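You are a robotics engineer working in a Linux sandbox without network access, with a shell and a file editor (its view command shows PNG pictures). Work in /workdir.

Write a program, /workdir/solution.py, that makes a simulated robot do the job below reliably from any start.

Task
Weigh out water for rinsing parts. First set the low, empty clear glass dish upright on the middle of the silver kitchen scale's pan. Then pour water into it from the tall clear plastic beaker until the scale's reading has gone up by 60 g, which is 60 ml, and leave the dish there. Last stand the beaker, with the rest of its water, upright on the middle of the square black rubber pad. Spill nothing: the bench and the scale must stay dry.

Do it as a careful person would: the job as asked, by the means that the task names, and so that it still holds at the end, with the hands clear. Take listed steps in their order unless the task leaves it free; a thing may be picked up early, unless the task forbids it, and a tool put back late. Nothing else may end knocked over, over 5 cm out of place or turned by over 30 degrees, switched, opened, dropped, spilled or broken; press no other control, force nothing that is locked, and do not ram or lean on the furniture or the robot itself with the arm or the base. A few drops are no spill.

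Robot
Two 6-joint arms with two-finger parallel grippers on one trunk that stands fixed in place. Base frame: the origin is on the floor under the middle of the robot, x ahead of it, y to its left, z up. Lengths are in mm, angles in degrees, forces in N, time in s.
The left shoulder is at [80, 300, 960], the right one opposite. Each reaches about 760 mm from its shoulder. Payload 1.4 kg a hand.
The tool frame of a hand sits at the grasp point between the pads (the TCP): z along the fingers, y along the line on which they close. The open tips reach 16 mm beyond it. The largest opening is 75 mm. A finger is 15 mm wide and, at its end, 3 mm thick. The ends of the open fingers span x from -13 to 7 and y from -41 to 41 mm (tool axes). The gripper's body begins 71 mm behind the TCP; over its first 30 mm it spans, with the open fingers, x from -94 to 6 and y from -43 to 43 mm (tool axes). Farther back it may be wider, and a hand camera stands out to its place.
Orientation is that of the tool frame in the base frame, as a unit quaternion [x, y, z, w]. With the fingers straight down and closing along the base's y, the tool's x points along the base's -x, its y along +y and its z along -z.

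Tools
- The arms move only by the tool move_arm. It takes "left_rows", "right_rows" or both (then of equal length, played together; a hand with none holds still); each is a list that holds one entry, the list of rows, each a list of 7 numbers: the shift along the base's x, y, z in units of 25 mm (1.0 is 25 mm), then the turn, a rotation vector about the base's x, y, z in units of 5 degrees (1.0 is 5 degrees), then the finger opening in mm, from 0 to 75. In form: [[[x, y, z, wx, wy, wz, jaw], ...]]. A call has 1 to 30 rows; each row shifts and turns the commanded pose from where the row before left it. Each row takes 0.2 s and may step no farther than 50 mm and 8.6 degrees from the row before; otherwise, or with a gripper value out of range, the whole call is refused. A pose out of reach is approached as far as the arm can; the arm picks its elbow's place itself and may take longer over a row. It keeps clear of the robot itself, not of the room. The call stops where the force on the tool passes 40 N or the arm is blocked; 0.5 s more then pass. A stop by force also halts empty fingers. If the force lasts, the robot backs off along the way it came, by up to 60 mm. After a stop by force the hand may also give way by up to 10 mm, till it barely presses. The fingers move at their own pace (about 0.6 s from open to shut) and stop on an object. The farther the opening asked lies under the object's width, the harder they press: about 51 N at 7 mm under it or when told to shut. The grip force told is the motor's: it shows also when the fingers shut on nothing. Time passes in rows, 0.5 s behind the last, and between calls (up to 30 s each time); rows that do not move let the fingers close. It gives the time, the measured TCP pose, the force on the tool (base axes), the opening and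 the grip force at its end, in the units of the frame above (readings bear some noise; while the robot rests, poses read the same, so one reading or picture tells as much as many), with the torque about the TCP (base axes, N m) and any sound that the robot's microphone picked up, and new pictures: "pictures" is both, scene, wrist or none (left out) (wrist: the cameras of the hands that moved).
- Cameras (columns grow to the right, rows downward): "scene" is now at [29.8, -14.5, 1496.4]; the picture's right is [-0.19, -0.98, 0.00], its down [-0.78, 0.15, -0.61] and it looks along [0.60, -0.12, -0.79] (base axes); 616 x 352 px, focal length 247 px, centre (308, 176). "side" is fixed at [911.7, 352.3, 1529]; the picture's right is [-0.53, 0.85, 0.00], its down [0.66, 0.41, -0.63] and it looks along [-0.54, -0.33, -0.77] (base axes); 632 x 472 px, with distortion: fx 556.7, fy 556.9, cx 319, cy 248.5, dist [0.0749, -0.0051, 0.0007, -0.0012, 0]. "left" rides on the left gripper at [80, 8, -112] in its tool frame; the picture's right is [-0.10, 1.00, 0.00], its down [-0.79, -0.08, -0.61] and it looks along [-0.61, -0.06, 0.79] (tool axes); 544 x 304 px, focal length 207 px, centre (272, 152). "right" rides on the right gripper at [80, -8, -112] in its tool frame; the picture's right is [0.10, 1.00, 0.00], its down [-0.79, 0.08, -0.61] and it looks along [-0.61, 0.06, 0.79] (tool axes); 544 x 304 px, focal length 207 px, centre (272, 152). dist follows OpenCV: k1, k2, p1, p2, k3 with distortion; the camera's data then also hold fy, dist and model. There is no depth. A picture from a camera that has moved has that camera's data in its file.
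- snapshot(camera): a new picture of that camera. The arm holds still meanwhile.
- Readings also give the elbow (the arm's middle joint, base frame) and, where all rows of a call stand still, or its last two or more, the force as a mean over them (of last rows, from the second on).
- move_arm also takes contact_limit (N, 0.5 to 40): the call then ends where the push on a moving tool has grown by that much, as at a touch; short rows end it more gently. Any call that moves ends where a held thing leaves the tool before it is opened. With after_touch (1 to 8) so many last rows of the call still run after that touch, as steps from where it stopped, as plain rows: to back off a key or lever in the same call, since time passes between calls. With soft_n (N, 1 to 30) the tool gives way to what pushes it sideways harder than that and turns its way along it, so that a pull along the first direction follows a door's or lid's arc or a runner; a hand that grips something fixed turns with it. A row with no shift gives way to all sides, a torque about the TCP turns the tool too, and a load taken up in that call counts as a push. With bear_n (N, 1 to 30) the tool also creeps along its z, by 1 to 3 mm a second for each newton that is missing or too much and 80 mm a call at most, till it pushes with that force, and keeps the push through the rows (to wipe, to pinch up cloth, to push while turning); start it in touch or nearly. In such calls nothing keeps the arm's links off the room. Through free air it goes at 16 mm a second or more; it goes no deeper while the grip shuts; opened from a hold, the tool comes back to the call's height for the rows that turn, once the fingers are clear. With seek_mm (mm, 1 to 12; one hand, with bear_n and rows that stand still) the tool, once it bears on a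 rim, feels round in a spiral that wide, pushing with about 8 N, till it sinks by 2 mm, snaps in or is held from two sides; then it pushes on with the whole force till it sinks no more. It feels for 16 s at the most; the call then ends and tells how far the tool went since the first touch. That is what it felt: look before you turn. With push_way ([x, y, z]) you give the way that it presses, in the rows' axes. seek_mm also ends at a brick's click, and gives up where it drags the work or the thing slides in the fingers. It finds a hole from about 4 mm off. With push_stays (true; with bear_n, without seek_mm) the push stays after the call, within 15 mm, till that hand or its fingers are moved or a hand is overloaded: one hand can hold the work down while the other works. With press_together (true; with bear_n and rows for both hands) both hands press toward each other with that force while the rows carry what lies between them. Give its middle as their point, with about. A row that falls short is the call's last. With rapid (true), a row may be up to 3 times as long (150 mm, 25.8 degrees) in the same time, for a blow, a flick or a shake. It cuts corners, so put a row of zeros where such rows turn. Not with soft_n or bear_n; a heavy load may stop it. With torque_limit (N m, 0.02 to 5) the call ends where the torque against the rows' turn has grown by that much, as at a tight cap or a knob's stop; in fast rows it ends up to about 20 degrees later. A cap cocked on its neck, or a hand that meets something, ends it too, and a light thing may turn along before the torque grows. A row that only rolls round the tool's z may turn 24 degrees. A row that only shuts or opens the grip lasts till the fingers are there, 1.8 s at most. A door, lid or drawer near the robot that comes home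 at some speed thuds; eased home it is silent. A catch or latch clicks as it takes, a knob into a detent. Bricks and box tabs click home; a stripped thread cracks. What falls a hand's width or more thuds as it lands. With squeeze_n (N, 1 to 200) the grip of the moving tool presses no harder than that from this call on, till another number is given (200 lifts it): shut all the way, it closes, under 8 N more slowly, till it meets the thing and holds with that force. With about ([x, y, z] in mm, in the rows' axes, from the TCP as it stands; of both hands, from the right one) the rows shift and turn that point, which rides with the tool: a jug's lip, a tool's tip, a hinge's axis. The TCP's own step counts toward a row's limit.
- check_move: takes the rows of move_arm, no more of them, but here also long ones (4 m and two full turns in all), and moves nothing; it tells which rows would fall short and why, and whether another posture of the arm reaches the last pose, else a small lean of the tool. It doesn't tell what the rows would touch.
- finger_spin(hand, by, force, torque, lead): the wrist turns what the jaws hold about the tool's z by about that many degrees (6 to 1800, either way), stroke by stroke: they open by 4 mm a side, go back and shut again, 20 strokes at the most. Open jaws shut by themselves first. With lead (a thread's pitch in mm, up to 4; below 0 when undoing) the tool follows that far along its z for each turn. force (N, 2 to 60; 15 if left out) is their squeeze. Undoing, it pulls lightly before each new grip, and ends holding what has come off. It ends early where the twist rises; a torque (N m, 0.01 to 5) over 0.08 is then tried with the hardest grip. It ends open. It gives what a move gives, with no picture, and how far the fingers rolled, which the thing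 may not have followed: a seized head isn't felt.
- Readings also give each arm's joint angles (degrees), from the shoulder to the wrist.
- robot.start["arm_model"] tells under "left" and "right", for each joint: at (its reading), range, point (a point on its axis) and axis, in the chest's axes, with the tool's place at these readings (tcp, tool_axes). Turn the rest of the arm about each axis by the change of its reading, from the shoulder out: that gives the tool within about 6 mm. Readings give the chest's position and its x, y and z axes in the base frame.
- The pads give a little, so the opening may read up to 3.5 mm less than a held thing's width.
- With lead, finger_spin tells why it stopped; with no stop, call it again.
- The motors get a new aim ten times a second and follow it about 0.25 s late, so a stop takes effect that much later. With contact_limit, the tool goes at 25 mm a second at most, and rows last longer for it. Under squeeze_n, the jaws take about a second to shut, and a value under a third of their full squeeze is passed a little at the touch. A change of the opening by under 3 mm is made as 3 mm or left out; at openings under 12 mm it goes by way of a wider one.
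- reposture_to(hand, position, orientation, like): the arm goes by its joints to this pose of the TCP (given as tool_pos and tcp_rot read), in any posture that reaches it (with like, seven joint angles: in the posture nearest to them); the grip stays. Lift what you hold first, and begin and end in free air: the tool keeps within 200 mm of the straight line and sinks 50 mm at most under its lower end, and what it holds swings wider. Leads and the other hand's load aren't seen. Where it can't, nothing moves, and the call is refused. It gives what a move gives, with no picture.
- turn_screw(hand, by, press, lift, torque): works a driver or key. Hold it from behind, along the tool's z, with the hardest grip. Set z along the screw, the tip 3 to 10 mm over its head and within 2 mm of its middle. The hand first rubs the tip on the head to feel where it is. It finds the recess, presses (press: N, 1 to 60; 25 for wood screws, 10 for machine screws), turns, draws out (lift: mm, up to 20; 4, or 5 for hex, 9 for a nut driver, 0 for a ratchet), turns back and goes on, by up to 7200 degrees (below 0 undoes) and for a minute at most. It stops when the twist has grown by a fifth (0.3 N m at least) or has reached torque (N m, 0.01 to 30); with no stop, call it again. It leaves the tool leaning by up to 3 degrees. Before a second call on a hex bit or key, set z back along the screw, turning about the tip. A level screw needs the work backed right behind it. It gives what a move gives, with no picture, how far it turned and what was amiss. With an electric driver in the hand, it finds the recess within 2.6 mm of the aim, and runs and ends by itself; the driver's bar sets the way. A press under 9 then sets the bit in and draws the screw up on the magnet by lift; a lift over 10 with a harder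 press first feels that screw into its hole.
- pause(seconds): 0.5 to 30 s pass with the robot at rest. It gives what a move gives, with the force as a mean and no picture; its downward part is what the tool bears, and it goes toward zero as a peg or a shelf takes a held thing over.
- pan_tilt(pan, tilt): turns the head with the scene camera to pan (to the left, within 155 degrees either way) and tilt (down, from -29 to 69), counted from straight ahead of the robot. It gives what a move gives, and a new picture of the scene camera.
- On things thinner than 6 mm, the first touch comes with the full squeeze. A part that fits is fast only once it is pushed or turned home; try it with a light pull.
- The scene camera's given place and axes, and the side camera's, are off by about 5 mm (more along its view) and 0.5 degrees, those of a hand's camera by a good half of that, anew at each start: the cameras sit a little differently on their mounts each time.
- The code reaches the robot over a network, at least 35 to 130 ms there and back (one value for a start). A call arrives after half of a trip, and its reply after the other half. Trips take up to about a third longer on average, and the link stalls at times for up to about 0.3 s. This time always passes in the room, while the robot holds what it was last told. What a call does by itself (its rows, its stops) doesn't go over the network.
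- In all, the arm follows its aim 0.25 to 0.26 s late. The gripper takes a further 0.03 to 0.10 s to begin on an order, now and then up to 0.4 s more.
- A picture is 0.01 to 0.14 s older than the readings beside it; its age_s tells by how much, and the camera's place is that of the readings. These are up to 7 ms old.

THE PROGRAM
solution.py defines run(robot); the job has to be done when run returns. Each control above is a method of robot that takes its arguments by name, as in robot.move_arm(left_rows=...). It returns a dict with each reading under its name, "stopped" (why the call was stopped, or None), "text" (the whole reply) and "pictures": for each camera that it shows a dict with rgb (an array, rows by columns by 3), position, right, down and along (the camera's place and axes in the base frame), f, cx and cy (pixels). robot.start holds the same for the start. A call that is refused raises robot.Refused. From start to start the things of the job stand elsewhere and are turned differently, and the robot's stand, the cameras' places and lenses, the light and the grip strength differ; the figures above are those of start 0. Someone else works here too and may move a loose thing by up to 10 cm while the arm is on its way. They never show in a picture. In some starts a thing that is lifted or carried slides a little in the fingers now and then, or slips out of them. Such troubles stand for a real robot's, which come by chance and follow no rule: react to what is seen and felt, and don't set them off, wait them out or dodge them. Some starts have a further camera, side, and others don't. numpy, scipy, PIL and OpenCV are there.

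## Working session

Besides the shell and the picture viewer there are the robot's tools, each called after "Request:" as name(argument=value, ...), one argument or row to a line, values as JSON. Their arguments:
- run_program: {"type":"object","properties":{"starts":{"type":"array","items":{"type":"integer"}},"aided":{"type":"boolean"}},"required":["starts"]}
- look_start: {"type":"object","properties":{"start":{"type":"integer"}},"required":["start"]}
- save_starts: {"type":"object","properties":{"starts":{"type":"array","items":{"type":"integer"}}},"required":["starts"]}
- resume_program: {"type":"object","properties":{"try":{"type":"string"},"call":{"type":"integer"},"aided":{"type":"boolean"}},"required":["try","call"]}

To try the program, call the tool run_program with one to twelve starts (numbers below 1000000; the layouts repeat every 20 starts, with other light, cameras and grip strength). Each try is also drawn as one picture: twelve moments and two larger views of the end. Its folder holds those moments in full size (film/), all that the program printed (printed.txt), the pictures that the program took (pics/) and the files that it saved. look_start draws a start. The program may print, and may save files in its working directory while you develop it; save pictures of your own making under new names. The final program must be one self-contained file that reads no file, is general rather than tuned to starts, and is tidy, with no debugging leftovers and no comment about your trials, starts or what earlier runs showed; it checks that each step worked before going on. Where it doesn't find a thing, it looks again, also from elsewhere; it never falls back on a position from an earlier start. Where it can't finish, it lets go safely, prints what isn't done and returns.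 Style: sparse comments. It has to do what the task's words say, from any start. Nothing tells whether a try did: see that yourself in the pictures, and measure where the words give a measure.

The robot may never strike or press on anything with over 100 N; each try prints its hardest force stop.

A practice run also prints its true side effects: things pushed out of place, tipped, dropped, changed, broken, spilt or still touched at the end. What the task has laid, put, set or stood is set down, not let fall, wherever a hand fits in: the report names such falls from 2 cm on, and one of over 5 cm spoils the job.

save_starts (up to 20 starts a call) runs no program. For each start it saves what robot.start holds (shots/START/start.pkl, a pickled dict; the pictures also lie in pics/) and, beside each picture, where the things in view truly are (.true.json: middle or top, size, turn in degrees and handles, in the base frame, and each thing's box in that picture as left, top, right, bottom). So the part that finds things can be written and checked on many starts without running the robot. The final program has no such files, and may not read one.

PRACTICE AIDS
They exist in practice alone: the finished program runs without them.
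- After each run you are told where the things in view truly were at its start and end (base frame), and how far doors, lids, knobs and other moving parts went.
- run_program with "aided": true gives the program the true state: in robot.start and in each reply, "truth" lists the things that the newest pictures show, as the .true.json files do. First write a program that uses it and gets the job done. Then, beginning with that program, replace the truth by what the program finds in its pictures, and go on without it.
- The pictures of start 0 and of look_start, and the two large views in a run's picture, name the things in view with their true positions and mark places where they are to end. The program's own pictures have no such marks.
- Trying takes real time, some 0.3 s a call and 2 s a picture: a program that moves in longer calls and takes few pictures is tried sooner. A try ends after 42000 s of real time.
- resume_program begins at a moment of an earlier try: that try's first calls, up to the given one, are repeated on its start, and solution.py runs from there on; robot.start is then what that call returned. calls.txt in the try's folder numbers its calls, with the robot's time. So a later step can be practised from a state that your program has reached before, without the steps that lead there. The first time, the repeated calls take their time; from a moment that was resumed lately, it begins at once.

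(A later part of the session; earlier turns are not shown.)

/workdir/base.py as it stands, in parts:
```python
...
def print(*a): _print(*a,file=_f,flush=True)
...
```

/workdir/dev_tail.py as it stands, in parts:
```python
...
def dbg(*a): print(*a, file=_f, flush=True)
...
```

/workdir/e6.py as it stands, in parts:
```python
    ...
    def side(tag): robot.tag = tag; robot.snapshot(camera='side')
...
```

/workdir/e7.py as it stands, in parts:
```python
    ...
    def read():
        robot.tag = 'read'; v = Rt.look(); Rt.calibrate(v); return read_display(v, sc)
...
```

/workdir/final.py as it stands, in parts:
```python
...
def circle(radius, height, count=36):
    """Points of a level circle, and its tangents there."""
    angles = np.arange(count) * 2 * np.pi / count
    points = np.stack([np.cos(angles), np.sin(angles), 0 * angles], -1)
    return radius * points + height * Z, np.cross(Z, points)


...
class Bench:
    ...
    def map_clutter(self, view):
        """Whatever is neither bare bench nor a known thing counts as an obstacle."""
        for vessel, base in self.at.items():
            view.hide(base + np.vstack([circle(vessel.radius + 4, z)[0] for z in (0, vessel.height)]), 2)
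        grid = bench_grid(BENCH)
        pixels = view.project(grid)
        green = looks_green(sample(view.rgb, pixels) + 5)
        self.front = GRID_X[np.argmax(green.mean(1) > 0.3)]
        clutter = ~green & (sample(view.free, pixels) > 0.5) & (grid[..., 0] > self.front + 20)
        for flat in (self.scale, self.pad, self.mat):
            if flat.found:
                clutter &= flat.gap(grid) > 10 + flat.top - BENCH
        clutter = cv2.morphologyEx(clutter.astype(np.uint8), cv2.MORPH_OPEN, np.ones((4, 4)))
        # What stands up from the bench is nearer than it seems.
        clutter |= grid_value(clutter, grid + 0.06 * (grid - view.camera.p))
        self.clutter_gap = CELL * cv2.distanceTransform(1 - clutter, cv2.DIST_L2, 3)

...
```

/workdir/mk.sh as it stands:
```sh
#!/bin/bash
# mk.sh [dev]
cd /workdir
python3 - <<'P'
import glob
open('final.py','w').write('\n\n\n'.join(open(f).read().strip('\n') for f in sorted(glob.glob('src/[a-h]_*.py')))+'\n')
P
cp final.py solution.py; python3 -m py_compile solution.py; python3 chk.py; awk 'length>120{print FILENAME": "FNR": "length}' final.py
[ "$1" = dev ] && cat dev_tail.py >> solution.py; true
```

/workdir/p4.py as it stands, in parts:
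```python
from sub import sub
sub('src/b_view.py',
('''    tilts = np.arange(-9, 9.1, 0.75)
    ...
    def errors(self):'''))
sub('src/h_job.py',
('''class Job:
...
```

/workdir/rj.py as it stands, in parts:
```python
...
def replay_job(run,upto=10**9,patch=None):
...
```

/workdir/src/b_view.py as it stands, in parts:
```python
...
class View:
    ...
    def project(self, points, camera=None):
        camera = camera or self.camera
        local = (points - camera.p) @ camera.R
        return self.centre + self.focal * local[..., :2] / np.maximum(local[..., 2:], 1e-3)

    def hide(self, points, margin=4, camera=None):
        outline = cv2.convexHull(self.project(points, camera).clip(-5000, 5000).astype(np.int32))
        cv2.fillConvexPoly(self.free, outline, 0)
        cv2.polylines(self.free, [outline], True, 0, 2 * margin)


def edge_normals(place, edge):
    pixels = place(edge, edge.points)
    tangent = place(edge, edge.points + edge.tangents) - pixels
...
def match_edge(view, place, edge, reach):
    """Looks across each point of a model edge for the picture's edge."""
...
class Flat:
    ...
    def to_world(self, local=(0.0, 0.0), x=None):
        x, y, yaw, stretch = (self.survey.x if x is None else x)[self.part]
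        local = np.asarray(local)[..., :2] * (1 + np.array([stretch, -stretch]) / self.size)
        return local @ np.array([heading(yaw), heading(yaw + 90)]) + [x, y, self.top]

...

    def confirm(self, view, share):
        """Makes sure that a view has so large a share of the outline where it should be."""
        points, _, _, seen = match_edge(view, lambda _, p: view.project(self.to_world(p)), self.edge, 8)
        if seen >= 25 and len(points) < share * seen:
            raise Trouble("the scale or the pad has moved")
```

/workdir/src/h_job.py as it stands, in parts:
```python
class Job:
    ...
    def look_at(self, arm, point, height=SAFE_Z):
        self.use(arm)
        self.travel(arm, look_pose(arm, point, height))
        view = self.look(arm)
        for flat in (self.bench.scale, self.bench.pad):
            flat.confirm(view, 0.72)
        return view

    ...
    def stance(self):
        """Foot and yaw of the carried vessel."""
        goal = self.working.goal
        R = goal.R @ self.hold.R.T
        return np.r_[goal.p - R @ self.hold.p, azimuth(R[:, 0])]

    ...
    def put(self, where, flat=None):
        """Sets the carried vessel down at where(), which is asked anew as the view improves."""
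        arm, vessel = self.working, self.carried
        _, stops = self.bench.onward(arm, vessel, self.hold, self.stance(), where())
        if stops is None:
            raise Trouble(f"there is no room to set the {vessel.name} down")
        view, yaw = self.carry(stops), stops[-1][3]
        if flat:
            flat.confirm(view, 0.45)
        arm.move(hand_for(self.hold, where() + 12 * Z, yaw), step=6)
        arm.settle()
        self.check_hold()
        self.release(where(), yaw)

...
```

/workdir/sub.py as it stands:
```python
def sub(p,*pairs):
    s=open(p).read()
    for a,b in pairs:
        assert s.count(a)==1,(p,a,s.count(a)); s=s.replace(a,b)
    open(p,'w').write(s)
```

```bash
cd /workdir; J=/tmp/bash_jobs.1000/e80a19a6b880; cat $J/rc 2>/dev/null || echo running; paste v/o1.txt <(cut -d' ' -f2- v/o2.txt)
```

```text
0
026_start208 fit 0.84 rej 7 low 4 rel [-2.6  1.3] yaw -0.3 15s	fit 0.85 rej 7 low 4 rel [-2.3  1.1] yaw -0.2 33s
026_start215 fit 0.89 rej 2 low 1 rel [-3.3  1.7] yaw -0.6 12s	fit 0.88 rej 2 low 1 rel [-3.6  1.9] yaw -0.7 27s
026_start220 fit 0.86 rej 2 low 2 rel [ 1.5 -1.1] yaw 0.5 12s	fit 0.86 rej 2 low 2 rel [ 1.5 -1.1] yaw 0.5 28s
026_start223 fit 0.56 rej 28 low 23 rel [-6.3 -4.1] yaw 1.9 22s	fit 0.92 rej 7 low 2 rel [ 0.8 -0.9] yaw 0.4 41s
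026_start224 fit 0.87 rej 2 low 1 rel [-3.4  1.3] yaw -0.3 14s	fit 0.90 rej 1 low 1 rel [-2.5  0.9] yaw -0.3 29s
026_start225 fit 0.88 rej 2 low 2 rel [-0.9  0.1] yaw 0.0 12s	fit 0.89 rej 2 low 2 rel [-0.8  0.1] yaw 0.0 30s
026_start228 fit 0.87 rej 4 low 0 rel [-0.2 -0. ] yaw -0.1 12s	fit 0.87 rej 4 low 0 rel [-0.2 -0. ] yaw -0.1 27s
026_start229 fit 0.85 rej 2 low 2 rel [ 1.1 -0.8] yaw 0.3 14s	fit 0.85 rej 2 low 2 rel [-0.9 -0. ] yaw 0.3 32s
026_start235 fit 0.88 rej 1 low 1 rel [-2.1  1.3] yaw -0.6 11s	fit 0.88 rej 1 low 1 rel [-2.1  1.3] yaw -0.6 25s
026_start236 fit 0.85 rej 3 low 2 rel [-2.6  2. ] yaw -0.9 12s	fit 0.85 rej 3 low 2 rel [-2.5  1.8] yaw -0.8 27s
023_start133 fit 0.85 rej 4 low 3 rel [-0.8  0.5] yaw 0.1 16s	fit 0.86 rej 2 low 2 rel [-0.4 -0. ] yaw 0.1 40s
023_start139 fit 0.85 rej 4 low 0 rel [-1.2  0.4] yaw -0.2 19s	fit 0.85 rej 4 low 0 rel [-0.8  0.2] yaw -0.1 54s
023_start144 fit 0.88 rej 3 low 2 rel [-0.4 -0.1] yaw -0.0 15s	fit 0.89 rej 2 low 1 rel [-1.9  0.2] yaw -0.1 33s
023_start145 fit 0.87 rej 7 low 2 rel [-1.5  0.5] yaw 0.1 14s	fit 0.88 rej 7 low 2 rel [-1.5  0.5] yaw 0.0 29s
021_start121 fit 0.85 rej 0 low 0 rel [-4.3 -0.1] yaw 0.2 14s	fit 0.88 rej 0 low 0 rel [-0.7 -0.4] yaw 0.2 36s
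021_start139 fit 0.84 rej 7 low 3 rel [-1.5  0.6] yaw -0.4 15s	fit 0.87 rej 7 low 3 rel [-0.5 -0.4] yaw -0.0 34s
021_start137 fit 0.87 rej 1 low 1 rel [ 2.7 -1.8] yaw 0.7 26s	fit 0.87 rej 0 low 0 rel [ 2.  -1.7] yaw 0.6 68s
mean 2.42 max 7.5	1.68 max 4.1
```

```bash
cd /workdir && python e13.py runs/026_start208 36 33 35 2>&1 | grep '^[0-9]' | tail -7 | cut -c1-110
```

```text
21 r ok  36/36 chi 3 ['36/36', '0/0'] [620.  126.9  -0.4] [507.3 -51.7] [-0.4  0.5  0.1 -0.1 -0.6  0.1 -1.4  0
23 r REJ 21/21 chi 2 ['21/21', '0/0'] [620.  126.9  -0.4] [507.3 -51.7] [-0.4  0.5  0.1 -0.1 -0.6  0.1 -1.4  0
26 r REJ 8/23 chi 1 ['17/23', '0/0'] [620.  126.9  -0.4] [507.3 -51.7] [-0.4  0.5  0.1 -0.1 -0.6  0.1 -1.4  0.
28 r REJ 10/22 chi 2 ['19/22', '0/0'] [620.  126.9  -0.4] [507.3 -51.7] [-0.4  0.5  0.1 -0.1 -0.6  0.1 -1.4  0
30 r REJ 20/20 chi 2 ['20/20', '0/0'] [620.  126.9  -0.4] [507.3 -51.7] [-0.4  0.5  0.1 -0.1 -0.6  0.1 -1.4  0
33 r REJ 21/40 chi 1 ['25/39', '0/0'] [620.  126.9  -0.4] [507.3 -51.7] [-0.4  0.5  0.1 -0.1 -0.6  0.1 -1.4  0
35 r REJ 22/47 chi 13 ['21/47', '0/0'] [620.  126.9  -0.4] [507.3 -51.7] [-0.4  0.5  0.1 -0.1 -0.6  0.1 -1.4  
```

View /workdir/v/a.png

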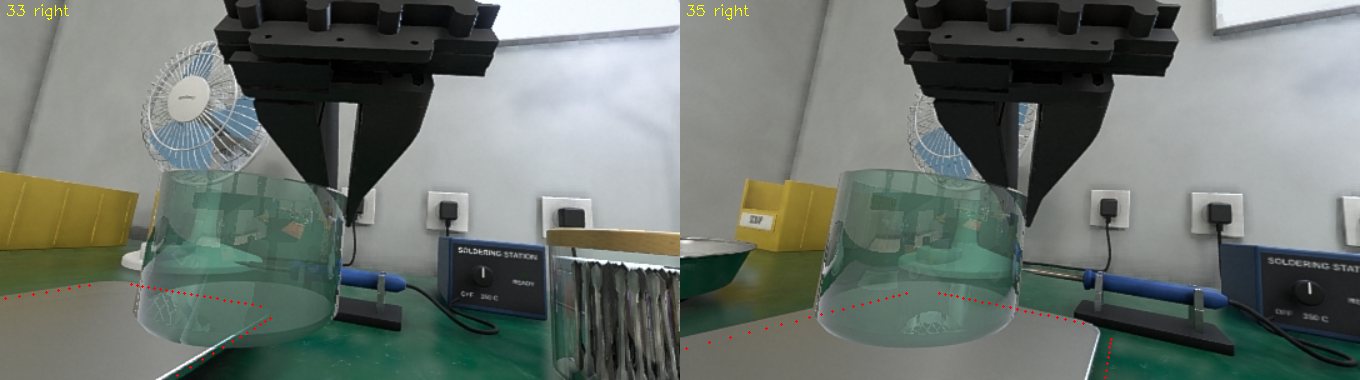

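```bash
cd /workdir && cat > e16.py <<'E'
import sys,numpy as np,rj,io,contextlib,cv2
cv2.setNumThreads(1)
for run in sys.argv[1:]:
    out=[]
    def patch(ns):
        cf=ns['Flat'].confirm
        def confirm(f,view,share):
            if share<0.5:
                j=ns['_job']; v=j.carried; free=view.free.copy(); Z=ns['Z']
                def sh(reach,d=0):
                    p,_,_,seen=ns['match_edge'](view,lambda _,p:view.project(f.to_world(p)+d),f.edge,reach); return len(p),int(seen)
                a=sh(8); base=j.stance()[:3]
                view.hide(base+np.vstack([ns['circle'](v.radius+4,z)[0] for z in(0,v.height)]),2)
                b=sh(8); c=sh(14); moved=[sh(14,70*ns['heading'](h)) for h in range(20,380,45)]; view.free=free
                out.append(f"{v.name[0]}{j.working.side[0]} {a[0]}/{a[1]} {b[0]}/{b[1]} {c[0]}/{c[1]} det{sum(s>=25 and g<.45*s for g,s in moved)}")
            return cf(f,view,share)
        ns['Flat'].confirm=confirm
    with contextlib.redirect_stdout(io.StringIO()): rj.replay_job(run,10**9,patch)
    print(run[5:],' | '.join(out),flush=True)
E
export OMP_NUM_THREADS=1 OPENBLAS_NUM_THREADS=1; (timeout 550 python e16.py runs/026_start2{08,15,20,24,25,36} > v/o1.txt 2>&1 & timeout 550 python e16.py runs/023_start1{33,42,45,46,47} runs/021_start130 > v/o2.txt 2>&1; wait); cat v/o1.txt v/o2.txt
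```

```text
026_start208 dr 21/47 15/19 19/19 det0 | dl 53/54 26/26 26/26 det4 | bl 38/38 27/27 27/27 det4
026_start215 dl 35/49 22/22 22/22 det2 | bl 40/40 29/29 29/29 det4
026_start220 dr 27/43 16/16 16/16 det1 | bl 8/13 0/0 0/0 det0
026_start224 dr 48/50 22/22 22/22 det1 | bl 13/13 13/13 13/13 det3
026_start225 dl 35/51 24/24 24/24 det2 | bl 32/32 24/24 24/24 det3
026_start236 dr 55/57 29/29 29/29 det2 | bl 40/40 30/30 30/30 det3
023_start133 dr 43/50 22/22 22/22 det1 | bl 34/34 21/21 21/21 det3
023_start142 dr 41/51 24/24 24/24 det1 | bl 4/4 4/4 4/4 det2
023_start145 dr 28/49 19/22 22/22 det0 | bl 30/30 13/13 13/13 det2
023_start146 dl 29/49 22/22 22/22 det2 | bl 35/35 21/21 21/21 det4
023_start147 dl 52/52 25/25 25/25 det2 | bl 9/9 9/9 9/9 det1
021_start130 dr 36/49 21/21 21/21 det1 | bl 35/35 20/20 20/20 det2
```

```bash
cd /workdir && F=$(grep -l "def confirm" src/*.py); B=$(grep -l "def map_clutter" src/*.py); cat > p5.py <<E
from sub import sub
sub('$F',
('''    def confirm(self, view, share):
        """Makes sure that a view has so large a share of the outline where it should be."""
        points, _, _, seen = match_edge(view, lambda _, p: view.project(self.to_world(p)), self.edge, 8)
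        if seen >= 25 and len(points) < share * seen:
''','''    def confirm(self, view, reach=8, enough=25):
        """Makes sure that the outline is where it should be, if the view has enough of its points."""
        points, _, _, seen = match_edge(view, lambda _, p: view.project(self.to_world(p)), self.edge, reach)
        if seen >= enough and len(points) < 0.72 * seen:
'''))
sub('src/b_view.py',
('''        cv2.polylines(self.free, [outline], True, 0, 2 * margin)
''','''        cv2.polylines(self.free, [outline], True, 0, 2 * margin)

    def hide_vessel(self, vessel, base):
        self.hide(base + np.vstack([circle(vessel.radius + 4, z)[0] for z in (0, vessel.height)]), 2)
'''))
sub('$B',('''            view.hide(base + np.vstack([circle(vessel.radius + 4, z)[0] for z in (0, vessel.height)]), 2)
''','''            view.hide_vessel(vessel, base)
'''))
sub('src/h_job.py',('flat.confirm(view, 0.72)','flat.confirm(view)'),
('''            flat.confirm(view, 0.45)
''','''            view.hide_vessel(vessel, self.stance()[:3])
            flat.confirm(view, reach=14, enough=12)
'''))
E
python p5.py && ./mk.sh dev
```

```text
undefined set() attrs set()
unused [] []
```

Request:
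run_program(
  starts=[223,208,221,222,226,237],
  aided=true,
)

```text
start 223: the program ran to its end; ended at 243 s after 195 calls; force stops 0; side effects: none; picture: runs/027_start223/film.png
truly, at the start (base frame, mm): glass rinsing dish middle [675.0, -37.0, 790.0], turned 72.0 degrees; kitchen scale pan top [638.0, 130.0, 778.0], turned -90.0 degrees; plastic water beaker middle [483.0, -185.0, 808.0], turned -21.0 degrees; black rubber pad middle [510.0, -50.0, 760.0], turned 180.0 degrees; steel parts dish middle [590.0, 370.0, 781.0], turned 180.0 degrees; kitchen scale tare button middle [534.0, 75.0, 779.0], slid to -0.0 (shut 0.0, open 2.0); salmon soldering mat middle [525.0, -398.0, 761.0], turned 180.0 degrees; kitchen scale middle [620.0, 130.0, 769.0], turned -90.0 degrees; square processor chip middle [480.0, -475.0, 763.0], turned -172.0 degrees
truly, at the end (base frame, mm): glass rinsing dish middle [637.0, 130.0, 808.0], turned 56.0 degrees; kitchen scale pan top [638.0, 130.0, 778.0], turned -90.0 degrees; plastic water beaker middle [515.0, -51.0, 809.0], turned -13.0 degrees; black rubber pad middle [510.0, -50.0, 760.0], turned 180.0 degrees; kitchen scale tare button middle [534.0, 75.0, 779.0], slid to -0.0 (shut 0.0, open 2.0); kitchen scale middle [620.0, 130.0, 769.0], turned -90.0 degrees; square processor chip middle [480.0, -475.0, 763.0], turned -172.0 degrees; salmon soldering mat middle [525.0, -398.0, 761.0], turned 180.0 degrees; blue repaired board middle [550.0, -460.0, 764.0], turned -168.0 degrees; cut shield lid middle [590.0, -450.0, 763.0], turned -103.0 degrees; yellow oil bottle cap middle [584.0, -618.0, 828.0], turned 180.0 degrees; red precision screwdriver middle [697.0, -425.0, 819.0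], turned 180.0 degrees; blue precision screwdriver middle [697.0, -453.0, 819.0], turned 180.0 degrees; yellow precision screwdriver middle [697.0, -481.0, 819.0], turned 180.0 degrees; yellow oil bottle middle [584.0, -618.0, 786.0], turned 180.0 degrees; small shield plate middle [549.0, -624.0, 760.0], turned 180.0 degrees
truly, parts that move: kitchen scale tare button slides from 0 (shut) to 2 (open) mm: -0 at the start, -0 to -0 on the way, -0 at the end; soldering heat knob turns from 0 (shut) to 90 (open) degrees: 0 at the start, 0 to 0 on the way, 0 at the end; top bench drawer slides from 0 (shut) to 340 (open) mm: 0 at the start, 0 to 0 on the way, 0 at the end; desk fan speed dial turns from 0 (shut) to 120 (open) degrees: 0 at the start, 0 to 0 on the way, 0 at the end; desk fan vanes turns from 0 (shut) to 180 (open) degrees: -0 at the start, -0 to -0 on the way, -0 at the end; shallow bench drawer slides from 0 (shut) to 340 (open) mm: 0 at the start, 0 to 0 on the way, 0 at the end; middle bench drawer slides from 0 (shut) to 340 (open) mm: 0 at the start, 0 to 0 on the way, 0 at the end
Done: the reading went up by 61 g.

start 208: the program ran to its end; ended at 221 s after 174 calls; force stops 0; side effects: none; picture: runs/027_start208/film.png
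truly, at the start (base frame, mm): glass rinsing dish middle [686.0, -64.0, 790.0], turned -82.0 degrees; kitchen scale pan top [638.0, 130.0, 778.0], turned -90.0 degrees; plastic water beaker middle [484.0, -195.0, 808.0], turned -97.0 degrees; black rubber pad middle [510.0, -50.0, 760.0], turned 180.0 degrees; steel parts dish middle [590.0, 370.0, 781.0], turned 180.0 degrees; kitchen scale tare button middle [534.0, 75.0, 779.0], slid to -0.0 (shut 0.0, open 2.0); kitchen scale middle [620.0, 130.0, 769.0], turned -90.0 degrees
truly, at the end (base frame, mm): glass rinsing dish middle [640.0, 128.0, 808.0], turned -58.0 degrees; kitchen scale pan top [638.0, 130.0, 778.0], turned -90.0 degrees; plastic water beaker middle [510.0, -49.0, 809.0], turned -85.0 degrees; black rubber pad middle [510.0, -50.0, 760.0], turned 180.0 degrees; kitchen scale tare button middle [534.0, 75.0, 779.0], slid to -0.0 (shut 0.0, open 2.0); kitchen scale middle [620.0, 130.0, 769.0], turned -90.0 degrees; square processor chip middle [480.0, -475.0, 763.0], turned -172.0 degrees; salmon soldering mat middle [525.0, -398.0, 761.0], turned 180.0 degrees; blue repaired board middle [550.0, -460.0, 764.0], turned -168.0 degrees; cut shield lid middle [590.0, -450.0, 763.0], turned -103.0 degrees; yellow oil bottle cap middle [584.0, -618.0, 828.0], turned 180.0 degrees; red precision screwdriver middle [697.0, -425.0, 819.0], turned 180.0 degrees; blue precision screwdriver middle [697.0, -453.0, 819.0], turned 180.0 degrees; yellow precision screwdriver middle [697.0, -481.0, 819.0], turned 180.0 degrees; yellow oil bottle middle [584.0, -618.0, 786.0], turned 180.0 degrees; small shield plate middle [549.0, -624.0, 760.0], turned 180.0 degrees
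truly, parts that move: kitchen scale tare button slides from 0 (shut) to 2 (open) mm: -0 at the start, -0 to -0 on the way, -0 at the end; soldering heat knob turns from 0 (shut) to 90 (open) degrees: 0 at the start, 0 to 0 on the way, 0 at the end; top bench drawer slides from 0 (shut) to 340 (open) mm: 0 at the start, 0 to 0 on the way, 0 at the end; curing start key slides from 0 (shut) to 2 (open) mm: -0 at the start, -0 to -0 on the way, -0 at the end; curing box drawer slides from 0 (shut) to 100 (open) mm: 0 at the start, 0 to 0 on the way, 0 at the end; desk fan speed dial turns from 0 (shut) to 120 (open) degrees: 0 at the start, 0 to 0 on the way, 0 at the end; middle bench drawer slides from 0 (shut) to 340 (open) mm: 0 at the start, 0 to 0 on the way, 0 at the end; desk fan vanes turns from 0 (shut) to 180 (open) degrees: -0 at the start, -0 to -0 on the way, -0 at the end
Done: the reading went up by 62 g.

start 221: the program ran to its end; ended at 266 s after 208 calls; force stops 0; side effects: none; picture: runs/027_start221/film.png
truly, at the start (base frame, mm): glass rinsing dish middle [623.0, -22.0, 790.0], turned 177.0 degrees; kitchen scale pan top [588.0, 130.0, 778.0], turned -90.0 degrees; plastic water beaker middle [428.0, -225.0, 808.0], turned -150.0 degrees; black rubber pad middle [460.0, -50.0, 760.0], turned -180.0 degrees; steel parts dish middle [540.0, 370.0, 781.0], turned 180.0 degrees; kitchen scale tare button middle [484.0, 75.0, 779.0], slid to -0.0 (shut 0.0, open 2.0); kitchen scale middle [570.0, 130.0, 769.0], turned -90.0 degrees
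truly, at the end (base frame, mm): glass rinsing dish middle [592.0, 129.0, 808.0], turned 165.0 degrees; kitchen scale pan top [588.0, 130.0, 778.0], turned -90.0 degrees; plastic water beaker middle [460.0, -50.0, 809.0], turned -136.0 degrees; black rubber pad middle [460.0, -50.0, 760.0], turned -180.0 degrees; kitchen scale tare button middle [484.0, 75.0, 779.0], slid to -0.0 (shut 0.0, open 2.0); kitchen scale middle [570.0, 130.0, 769.0], turned -90.0 degrees; salmon soldering mat middle [475.0, -398.0, 761.0], turned -180.0 degrees; blue repaired board middle [500.0, -460.0, 764.0], turned -168.0 degrees; red precision screwdriver middle [647.0, -424.0, 819.0], turned 180.0 degrees; blue precision screwdriver middle [647.0, -452.0, 819.0], turned 180.0 degrees; yellow oil bottle cap middle [535.0, -618.0, 828.0], turned -180.0 degrees; yellow precision screwdriver middle [647.0, -480.0, 819.0], turned 180.0 degrees; yellow oil bottle middle [535.0, -618.0, 786.0], turned -180.0 degrees; black driver stand middle [645.0, -450.0, 781.0], turned 180.0 degrees; blue soldering iron middle [755.0, 48.0, 794.0], turned 180.0 degrees; glue bottle cap middle [632.0, -594.0, 824.0], turned 180.0 degrees
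truly, parts that move: kitchen scale tare button slides from 0 (shut) to 2 (open) mm: -0 at the start, -0 to -0 on the way, -0 at the end; shallow bench drawer slides from 0 (shut) to 340 (open) mm: 0 at the start, 0 to 0 on the way, 0 at the end; soldering heat knob turns from 0 (shut) to 90 (open) degrees: 0 at the start, 0 to 0 on the way, 0 at the end; top bench drawer slides from 0 (shut) to 340 (open) mm: 0 at the start, 0 to 0 on the way, 0 at the end; desk fan speed dial turns from 0 (shut) to 120 (open) degrees: 0 at the start, 0 to 0 on the way, 0 at the end; left mouse button slides from 0 (shut) to 1 (open) mm: -0 at the start, -0 to -0 on the way, -0 at the end; desk fan vanes turns from 0 (shut) to 180 (open) degrees: -0 at the start, -0 to -0 on the way, -0 at the end; middle bench drawer slides from 0 (shut) to 340 (open) mm: 0 at the start, 0 to 0 on the way, 0 at the end
Done: the reading went up by 61 g.

start 222: the program ran to its end; ended at 312 s after 258 calls; force stops 0; side effects: none; picture: runs/027_start222/film.png
truly, at the start (base frame, mm): glass rinsing dish middle [676.0, -130.0, 790.0], turned 90.0 degrees; kitchen scale pan top [638.0, 80.0, 778.0], turned -90.0 degrees; plastic water beaker middle [543.0, -278.0, 808.0], turned -135.0 degrees; black rubber pad middle [499.0, -116.0, 760.0], turned -171.0 degrees; steel parts dish middle [590.0, 320.0, 781.0], turned 180.0 degrees; kitchen scale tare button middle [534.0, 25.0, 779.0], slid to -0.0 (shut 0.0, open 2.0); masking tape middle [570.0, 550.0, 772.0], turned 180.0 degrees
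truly, at the end (base frame, mm): glass rinsing dish middle [638.0, 80.0, 808.0], turned 118.0 degrees; kitchen scale pan top [638.0, 80.0, 778.0], turned -90.0 degrees; plastic water beaker middle [497.0, -112.0, 809.0], turned -96.0 degrees; black rubber pad middle [499.0, -116.0, 760.0], turned -171.0 degrees; kitchen scale tare button middle [534.0, 25.0, 779.0], slid to -0.0 (shut 0.0, open 2.0); kitchen scale middle [620.0, 80.0, 769.0], turned -90.0 degrees; salmon soldering mat middle [525.0, -448.0, 761.0], turned 180.0 degrees; square processor chip middle [480.0, -525.0, 763.0], turned -172.0 degrees; black memory chip middle [502.0, -504.0, 763.0], turned -149.0 degrees; blue repaired board middle [550.0, -510.0, 764.0], turned -168.0 degrees; cut shield lid middle [590.0, -500.0, 763.0], turned -103.0 degrees; red precision screwdriver middle [697.0, -475.0, 819.0], turned 180.0 degrees; blue precision screwdriver middle [697.0, -503.0, 819.0], turned 180.0 degrees; yellow oil bottle cap middle [584.0, -668.0, 828.0], turned 180.0 degrees; blue soldering iron middle [805.0, -2.0, 794.0], turned 180.0 degrees; yellow precision screwdriver middle [697.0, -531.0, 819.0], turned 180.0 degrees
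truly, parts that move: kitchen scale tare button slides from 0 (shut) to 2 (open) mm: -0 at the start, -0 to -0 on the way, -0 at the end; soldering heat knob turns from 0 (shut) to 90 (open) degrees: 0 at the start, 0 to 0 on the way, 0 at the end; top bench drawer slides from 0 (shut) to 340 (open) mm: 0 at the start, 0 to 0 on the way, 0 at the end; curing start key slides from 0 (shut) to 2 (open) mm: -0 at the start, -0 to -0 on the way, -0 at the end; desk fan speed dial turns from 0 (shut) to 120 (open) degrees: 0 at the start, 0 to 0 on the way, 0 at the end; middle bench drawer slides from 0 (shut) to 340 (open) mm: 0 at the start, 0 to 0 on the way, 0 at the end; desk fan vanes turns from 0 (shut) to 180 (open) degrees: -0 at the start, -0 to -0 on the way, -0 at the end; shallow bench drawer slides from 0 (shut) to 340 (open) mm: 0 at the start, 0 to 0 on the way, 0 at the end
Done: the reading went up by 61 g.

start 226: the program ran to its end; ended at 230 s after 190 calls; force stops 0; side effects: none; picture: runs/027_start226/film.png
truly, at the start (base frame, mm): glass rinsing dish middle [663.0, -77.0, 790.0], turned 169.0 degrees; kitchen scale pan top [638.0, 130.0, 778.0], turned -90.0 degrees; plastic water beaker middle [500.0, -230.0, 808.0], turned -62.0 degrees; black rubber pad middle [506.0, -63.0, 760.0], turned -91.0 degrees; salmon soldering mat middle [525.0, -398.0, 761.0], turned 180.0 degrees; kitchen scale tare button middle [534.0, 75.0, 779.0], slid to -0.0 (shut 0.0, open 2.0); black memory chip middle [502.0, -454.0, 763.0], turned -149.0 degrees; square processor chip middle [480.0, -475.0, 763.0], turned -172.0 degrees; blue repaired board middle [550.0, -460.0, 764.0], turned -168.0 degrees; cut shield lid middle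 [590.0, -450.0, 763.0], turned -103.0 degrees
truly, at the end (base frame, mm): glass rinsing dish middle [635.0, 132.0, 808.0], turned 162.0 degrees; kitchen scale pan top [638.0, 130.0, 778.0], turned -90.0 degrees; plastic water beaker middle [502.0, -63.0, 809.0], turned -51.0 degrees; black rubber pad middle [506.0, -63.0, 760.0], turned -91.0 degrees; kitchen scale tare button middle [534.0, 75.0, 779.0], slid to -0.0 (shut 0.0, open 2.0); kitchen scale middle [620.0, 130.0, 769.0], turned -90.0 degrees; square processor chip middle [480.0, -475.0, 763.0], turned -172.0 degrees; black memory chip middle [502.0, -454.0, 763.0], turned -149.0 degrees; salmon soldering mat middle [525.0, -398.0, 761.0], turned 180.0 degrees; blue repaired board middle [550.0, -460.0, 764.0], turned -168.0 degrees; cut shield lid middle [590.0, -450.0, 763.0], turned -103.0 degrees; yellow oil bottle cap middle [584.0, -618.0, 828.0], turned 180.0 degrees; red precision screwdriver middle [697.0, -425.0, 819.0], turned 180.0 degrees; blue precision screwdriver middle [697.0, -453.0, 819.0], turned 180.0 degrees; yellow precision screwdriver middle [697.0, -481.0, 819.0], turned 180.0 degrees; yellow oil bottle middle [584.0, -618.0, 786.0], turned 180.0 degrees
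truly, parts that move: kitchen scale tare button slides from 0 (shut) to 2 (open) mm: -0 at the start, -0 to -0 on the way, -0 at the end; soldering heat knob turns from 0 (shut) to 90 (open) degrees: 0 at the start, 0 to 0 on the way, 0 at the end; top bench drawer slides from 0 (shut) to 340 (open) mm: 0 at the start, 0 to 0 on the way, 0 at the end; desk fan speed dial turns from 0 (shut) to 120 (open) degrees: 0 at the start, 0 to 0 on the way, 0 at the end; shallow bench drawer slides from 0 (shut) to 340 (open) mm: 0 at the start, 0 to 0 on the way, 0 at the end; desk fan vanes turns from 0 (shut) to 180 (open) degrees: -0 at the start, -0 to -0 on the way, -0 at the end; middle bench drawer slides from 0 (shut) to 340 (open) mm: 0 at the start, 0 to 0 on the way, 0 at the end
Done: the reading went up by 61 g.

start 237: the program ran to its end; ended at 264 s after 216 calls; force stops 0; side effects: none; picture: runs/027_start237/film.png
truly, at the start (base frame, mm): glass rinsing dish middle [698.0, -57.0, 790.0], turned 80.0 degrees; kitchen scale pan top [688.0, 130.0, 778.0], turned -90.0 degrees; plastic water beaker middle [514.0, -230.0, 808.0], turned -20.0 degrees; black rubber pad middle [560.0, -50.0, 760.0], turned 180.0 degrees; kitchen scale tare button middle [584.0, 75.0, 779.0], slid to -0.0 (shut 0.0, open 2.0)
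truly, at the end (base frame, mm): glass rinsing dish middle [688.0, 129.0, 808.0], turned 89.0 degrees; kitchen scale pan top [688.0, 130.0, 778.0], turned -90.0 degrees; plastic water beaker middle [560.0, -49.0, 809.0], turned -6.0 degrees; black rubber pad middle [560.0, -50.0, 760.0], turned 180.0 degrees; kitchen scale tare button middle [584.0, 75.0, 779.0], slid to -0.0 (shut 0.0, open 2.0); kitchen scale middle [670.0, 130.0, 769.0], turned -90.0 degrees; tiny power chip middle [518.0, -450.0, 763.0], turned -126.0 degrees; salmon soldering mat middle [575.0, -398.0, 761.0], turned 180.0 degrees; blue repaired board middle [600.0, -460.0, 764.0], turned -168.0 degrees; steel parts dish middle [640.0, 370.0, 781.0], turned 180.0 degrees; top bench drawer middle [679.0, 171.0, 646.0], slid to 0.0 (shut 0.0, open 340.0); yellow oil bottle cap middle [634.0, -618.0, 828.0], turned 180.0 degrees; blue soldering iron middle [855.0, 48.0, 794.0], turned 180.0 degrees; yellow oil bottle middle [634.0, -618.0, 786.0], turned 180.0 degrees; black computer mouse middle [473.0, -724.0, 777.0], turned 158.0 degrees; patterned cloth scrap middle [449.0, -720.0, 760.0], its own corners [[525.0, -706.0, 760.0], [414.0, -651.0, 760.0], [373.0, -734.0, 760.0], [485.0, -788.0, 760.0]], 100% lying open
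truly, parts that move: kitchen scale tare button slides from 0 (shut) to 2 (open) mm: -0 at the start, -0 to -0 on the way, -0 at the end; top bench drawer slides from 0 (shut) to 340 (open) mm: 0 at the start, 0 to 0 on the way, 0 at the end; left mouse button slides from 0 (shut) to 1 (open) mm: -0 at the start, -0 to -0 on the way, -0 at the end; shallow bench drawer slides from 0 (shut) to 340 (open) mm: 0 at the start, 0 to 0 on the way, 0 at the end; soldering heat knob turns from 0 (shut) to 90 (open) degrees: 0 at the start, 0 to 0 on the way, 0 at the end; middle bench drawer slides from 0 (shut) to 340 (open) mm: 0 at the start, 0 to 0 on the way, 0 at the end; desk fan speed dial turns from 0 (shut) to 120 (open) degrees: 0 at the start, 0 to 0 on the way, 0 at the end; desk fan vanes turns from 0 (shut) to 180 (open) degrees: -0 at the start, -0 to -0 on the way, -0 at the end
Done: the reading went up by 63 g.
```

```bash
cd /workdir && python sm.py runs/027_* | sed 's/OFF BY[^;]*; //g' | cut -c1-330; cat > e17.py <<'E'
import glob,re,numpy as np
rows=[]
for run in sorted(glob.glob('runs/02[3567]_*')):
    w=[int(x) for x in re.findall(r'WEIGH (-?\d+)',open(run+'/dbg.txt').read())]
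    w=[x for i,x in enumerate(w) if i==0 or x!=w[i-1]]
    if len(w)>2: print(w[1:],end=' ')
    g=np.diff(w); p=np.clip(.66*(60-np.array(w[:-1])),2,30)
    rows+=[(p[i],g[i],g[i-1]-p[i-1]) for i in range(2,len(g))]
R=np.array(rows); print()
for lo,hi in((0,2.01),(2.01,3.5),(3.5,5.5),(5.5,9),(9,20),(20,31)):
    m=(R[:,0]>lo)&(R[:,0]<=hi); r=R[m,1]-R[m,0]
    if m.sum()>2: print(lo,hi,m.sum(),'resid',r.mean().round(1),r.std().round(1),'slope on last resid',np.polyfit(R[m,2],r,1).round(2))
E
python e17.py
```

```text
== 027_start208 | take dish r 10.3; take beaker l 14.0; UNDONE [] | pulses 0 0 9 36 50 58 62 62 | min {'sure': 0.73, 'spot': 0.45, 'held': 0.36}
== 027_start221 | take dish l 14.0; HELDERR@45 [ 4.5 -3.  -6.4]; take dish l 14.0; take beaker l 13.8; UNDONE [] | pulses 0 0 6 34 52 58 61 61 | min {'sure': 0.61, 'spot': 0.42, 'held': 0.41}
== 027_start222 | take dish r 13.2; take beaker r 13.4; SLIDE beaker@68 55>80; HELDERR@68 [ 5.3  1.1 14.2]; SLIDE beaker@70 80>92; HELDERR@75 [ 2.9 -0.3  7.3]; take beaker l 14.0; take beaker l 14.0; UNDONE [] | pulses 0 0 8 35 49 57 61 61 | min {'sure': 0.74, 'spot': 0.47, 'held': 0.33}
== 027_start223 | take dish l 13.4; take beaker l 14.0; UNDONE [] | pulses 0 0 5 36 51 58 61 61 | min {'sure': 0.74, 'spot': 0.47, 'held': 0.36}
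== 027_start226 | take dish l 13.6; take beaker l 14.0; UNDONE [] | pulses 0 0 6 35 51 57 61 61 | min {'sure': 0.65, 'spot': 0.41, 'held': 0.37}
== 027_start237 | take dish r 13.8; take dish l 14.0; take beaker l 14.0; UNDONE [] | pulses 0 0 6 35 50 58 62 63 | min {'sure': 0.69, 'spot': 0.41, 'held': 0.44}
[6, 35, 50, 58, 62] [23, 51, 54, 59] [4, 36, 49, 57, 61] [7, 36, 51, 57, 61] [6, 36, 50, 58, 62] [6, 35, 50, 58, 62] [5, 33, 51, 56, 60] [6, 35, 47, 57, 61] [6, 36, 49, 59] [25, 50, 53, 58, 61] [6, 36, 51, 58, 61] [6, 36, 49, 57, 61, 62] [7, 36, 51, 58, 62] [6, 33, 52, 57, 62] [19, 55, 57, 59] [6, 35, 50, 58, 62] [3, 33, 48, 55, 61] [3, 24, 53, 56, 60] [6, 35, 49, 57, 62] [7, 36, 50, 59] [6, 37, 49, 57, 61] [9, 36, 50, 58, 62] [6, 34, 52, 58, 61] [8, 35, 49, 57, 61] [5, 36, 51, 58, 61] [6, 35, 51, 57, 61] [6, 35, 50, 58, 62, 63] 
0 2.01 23 resid 1.6 1.0 slope on last resid [-0.27  1.8 ]
2.01 3.5 4 resid 1.0 1.5 slope on last resid [-0.3   1.44]
3.5 5.5 5 resid 0.0 0.9 slope on last resid [-0.25  0.08]
5.5 9 23 resid 0.6 1.5 slope on last resid [-0.63 -0.33]
9 20 23 resid -1.6 1.3 slope on last resid [-0.45 -1.99]
```

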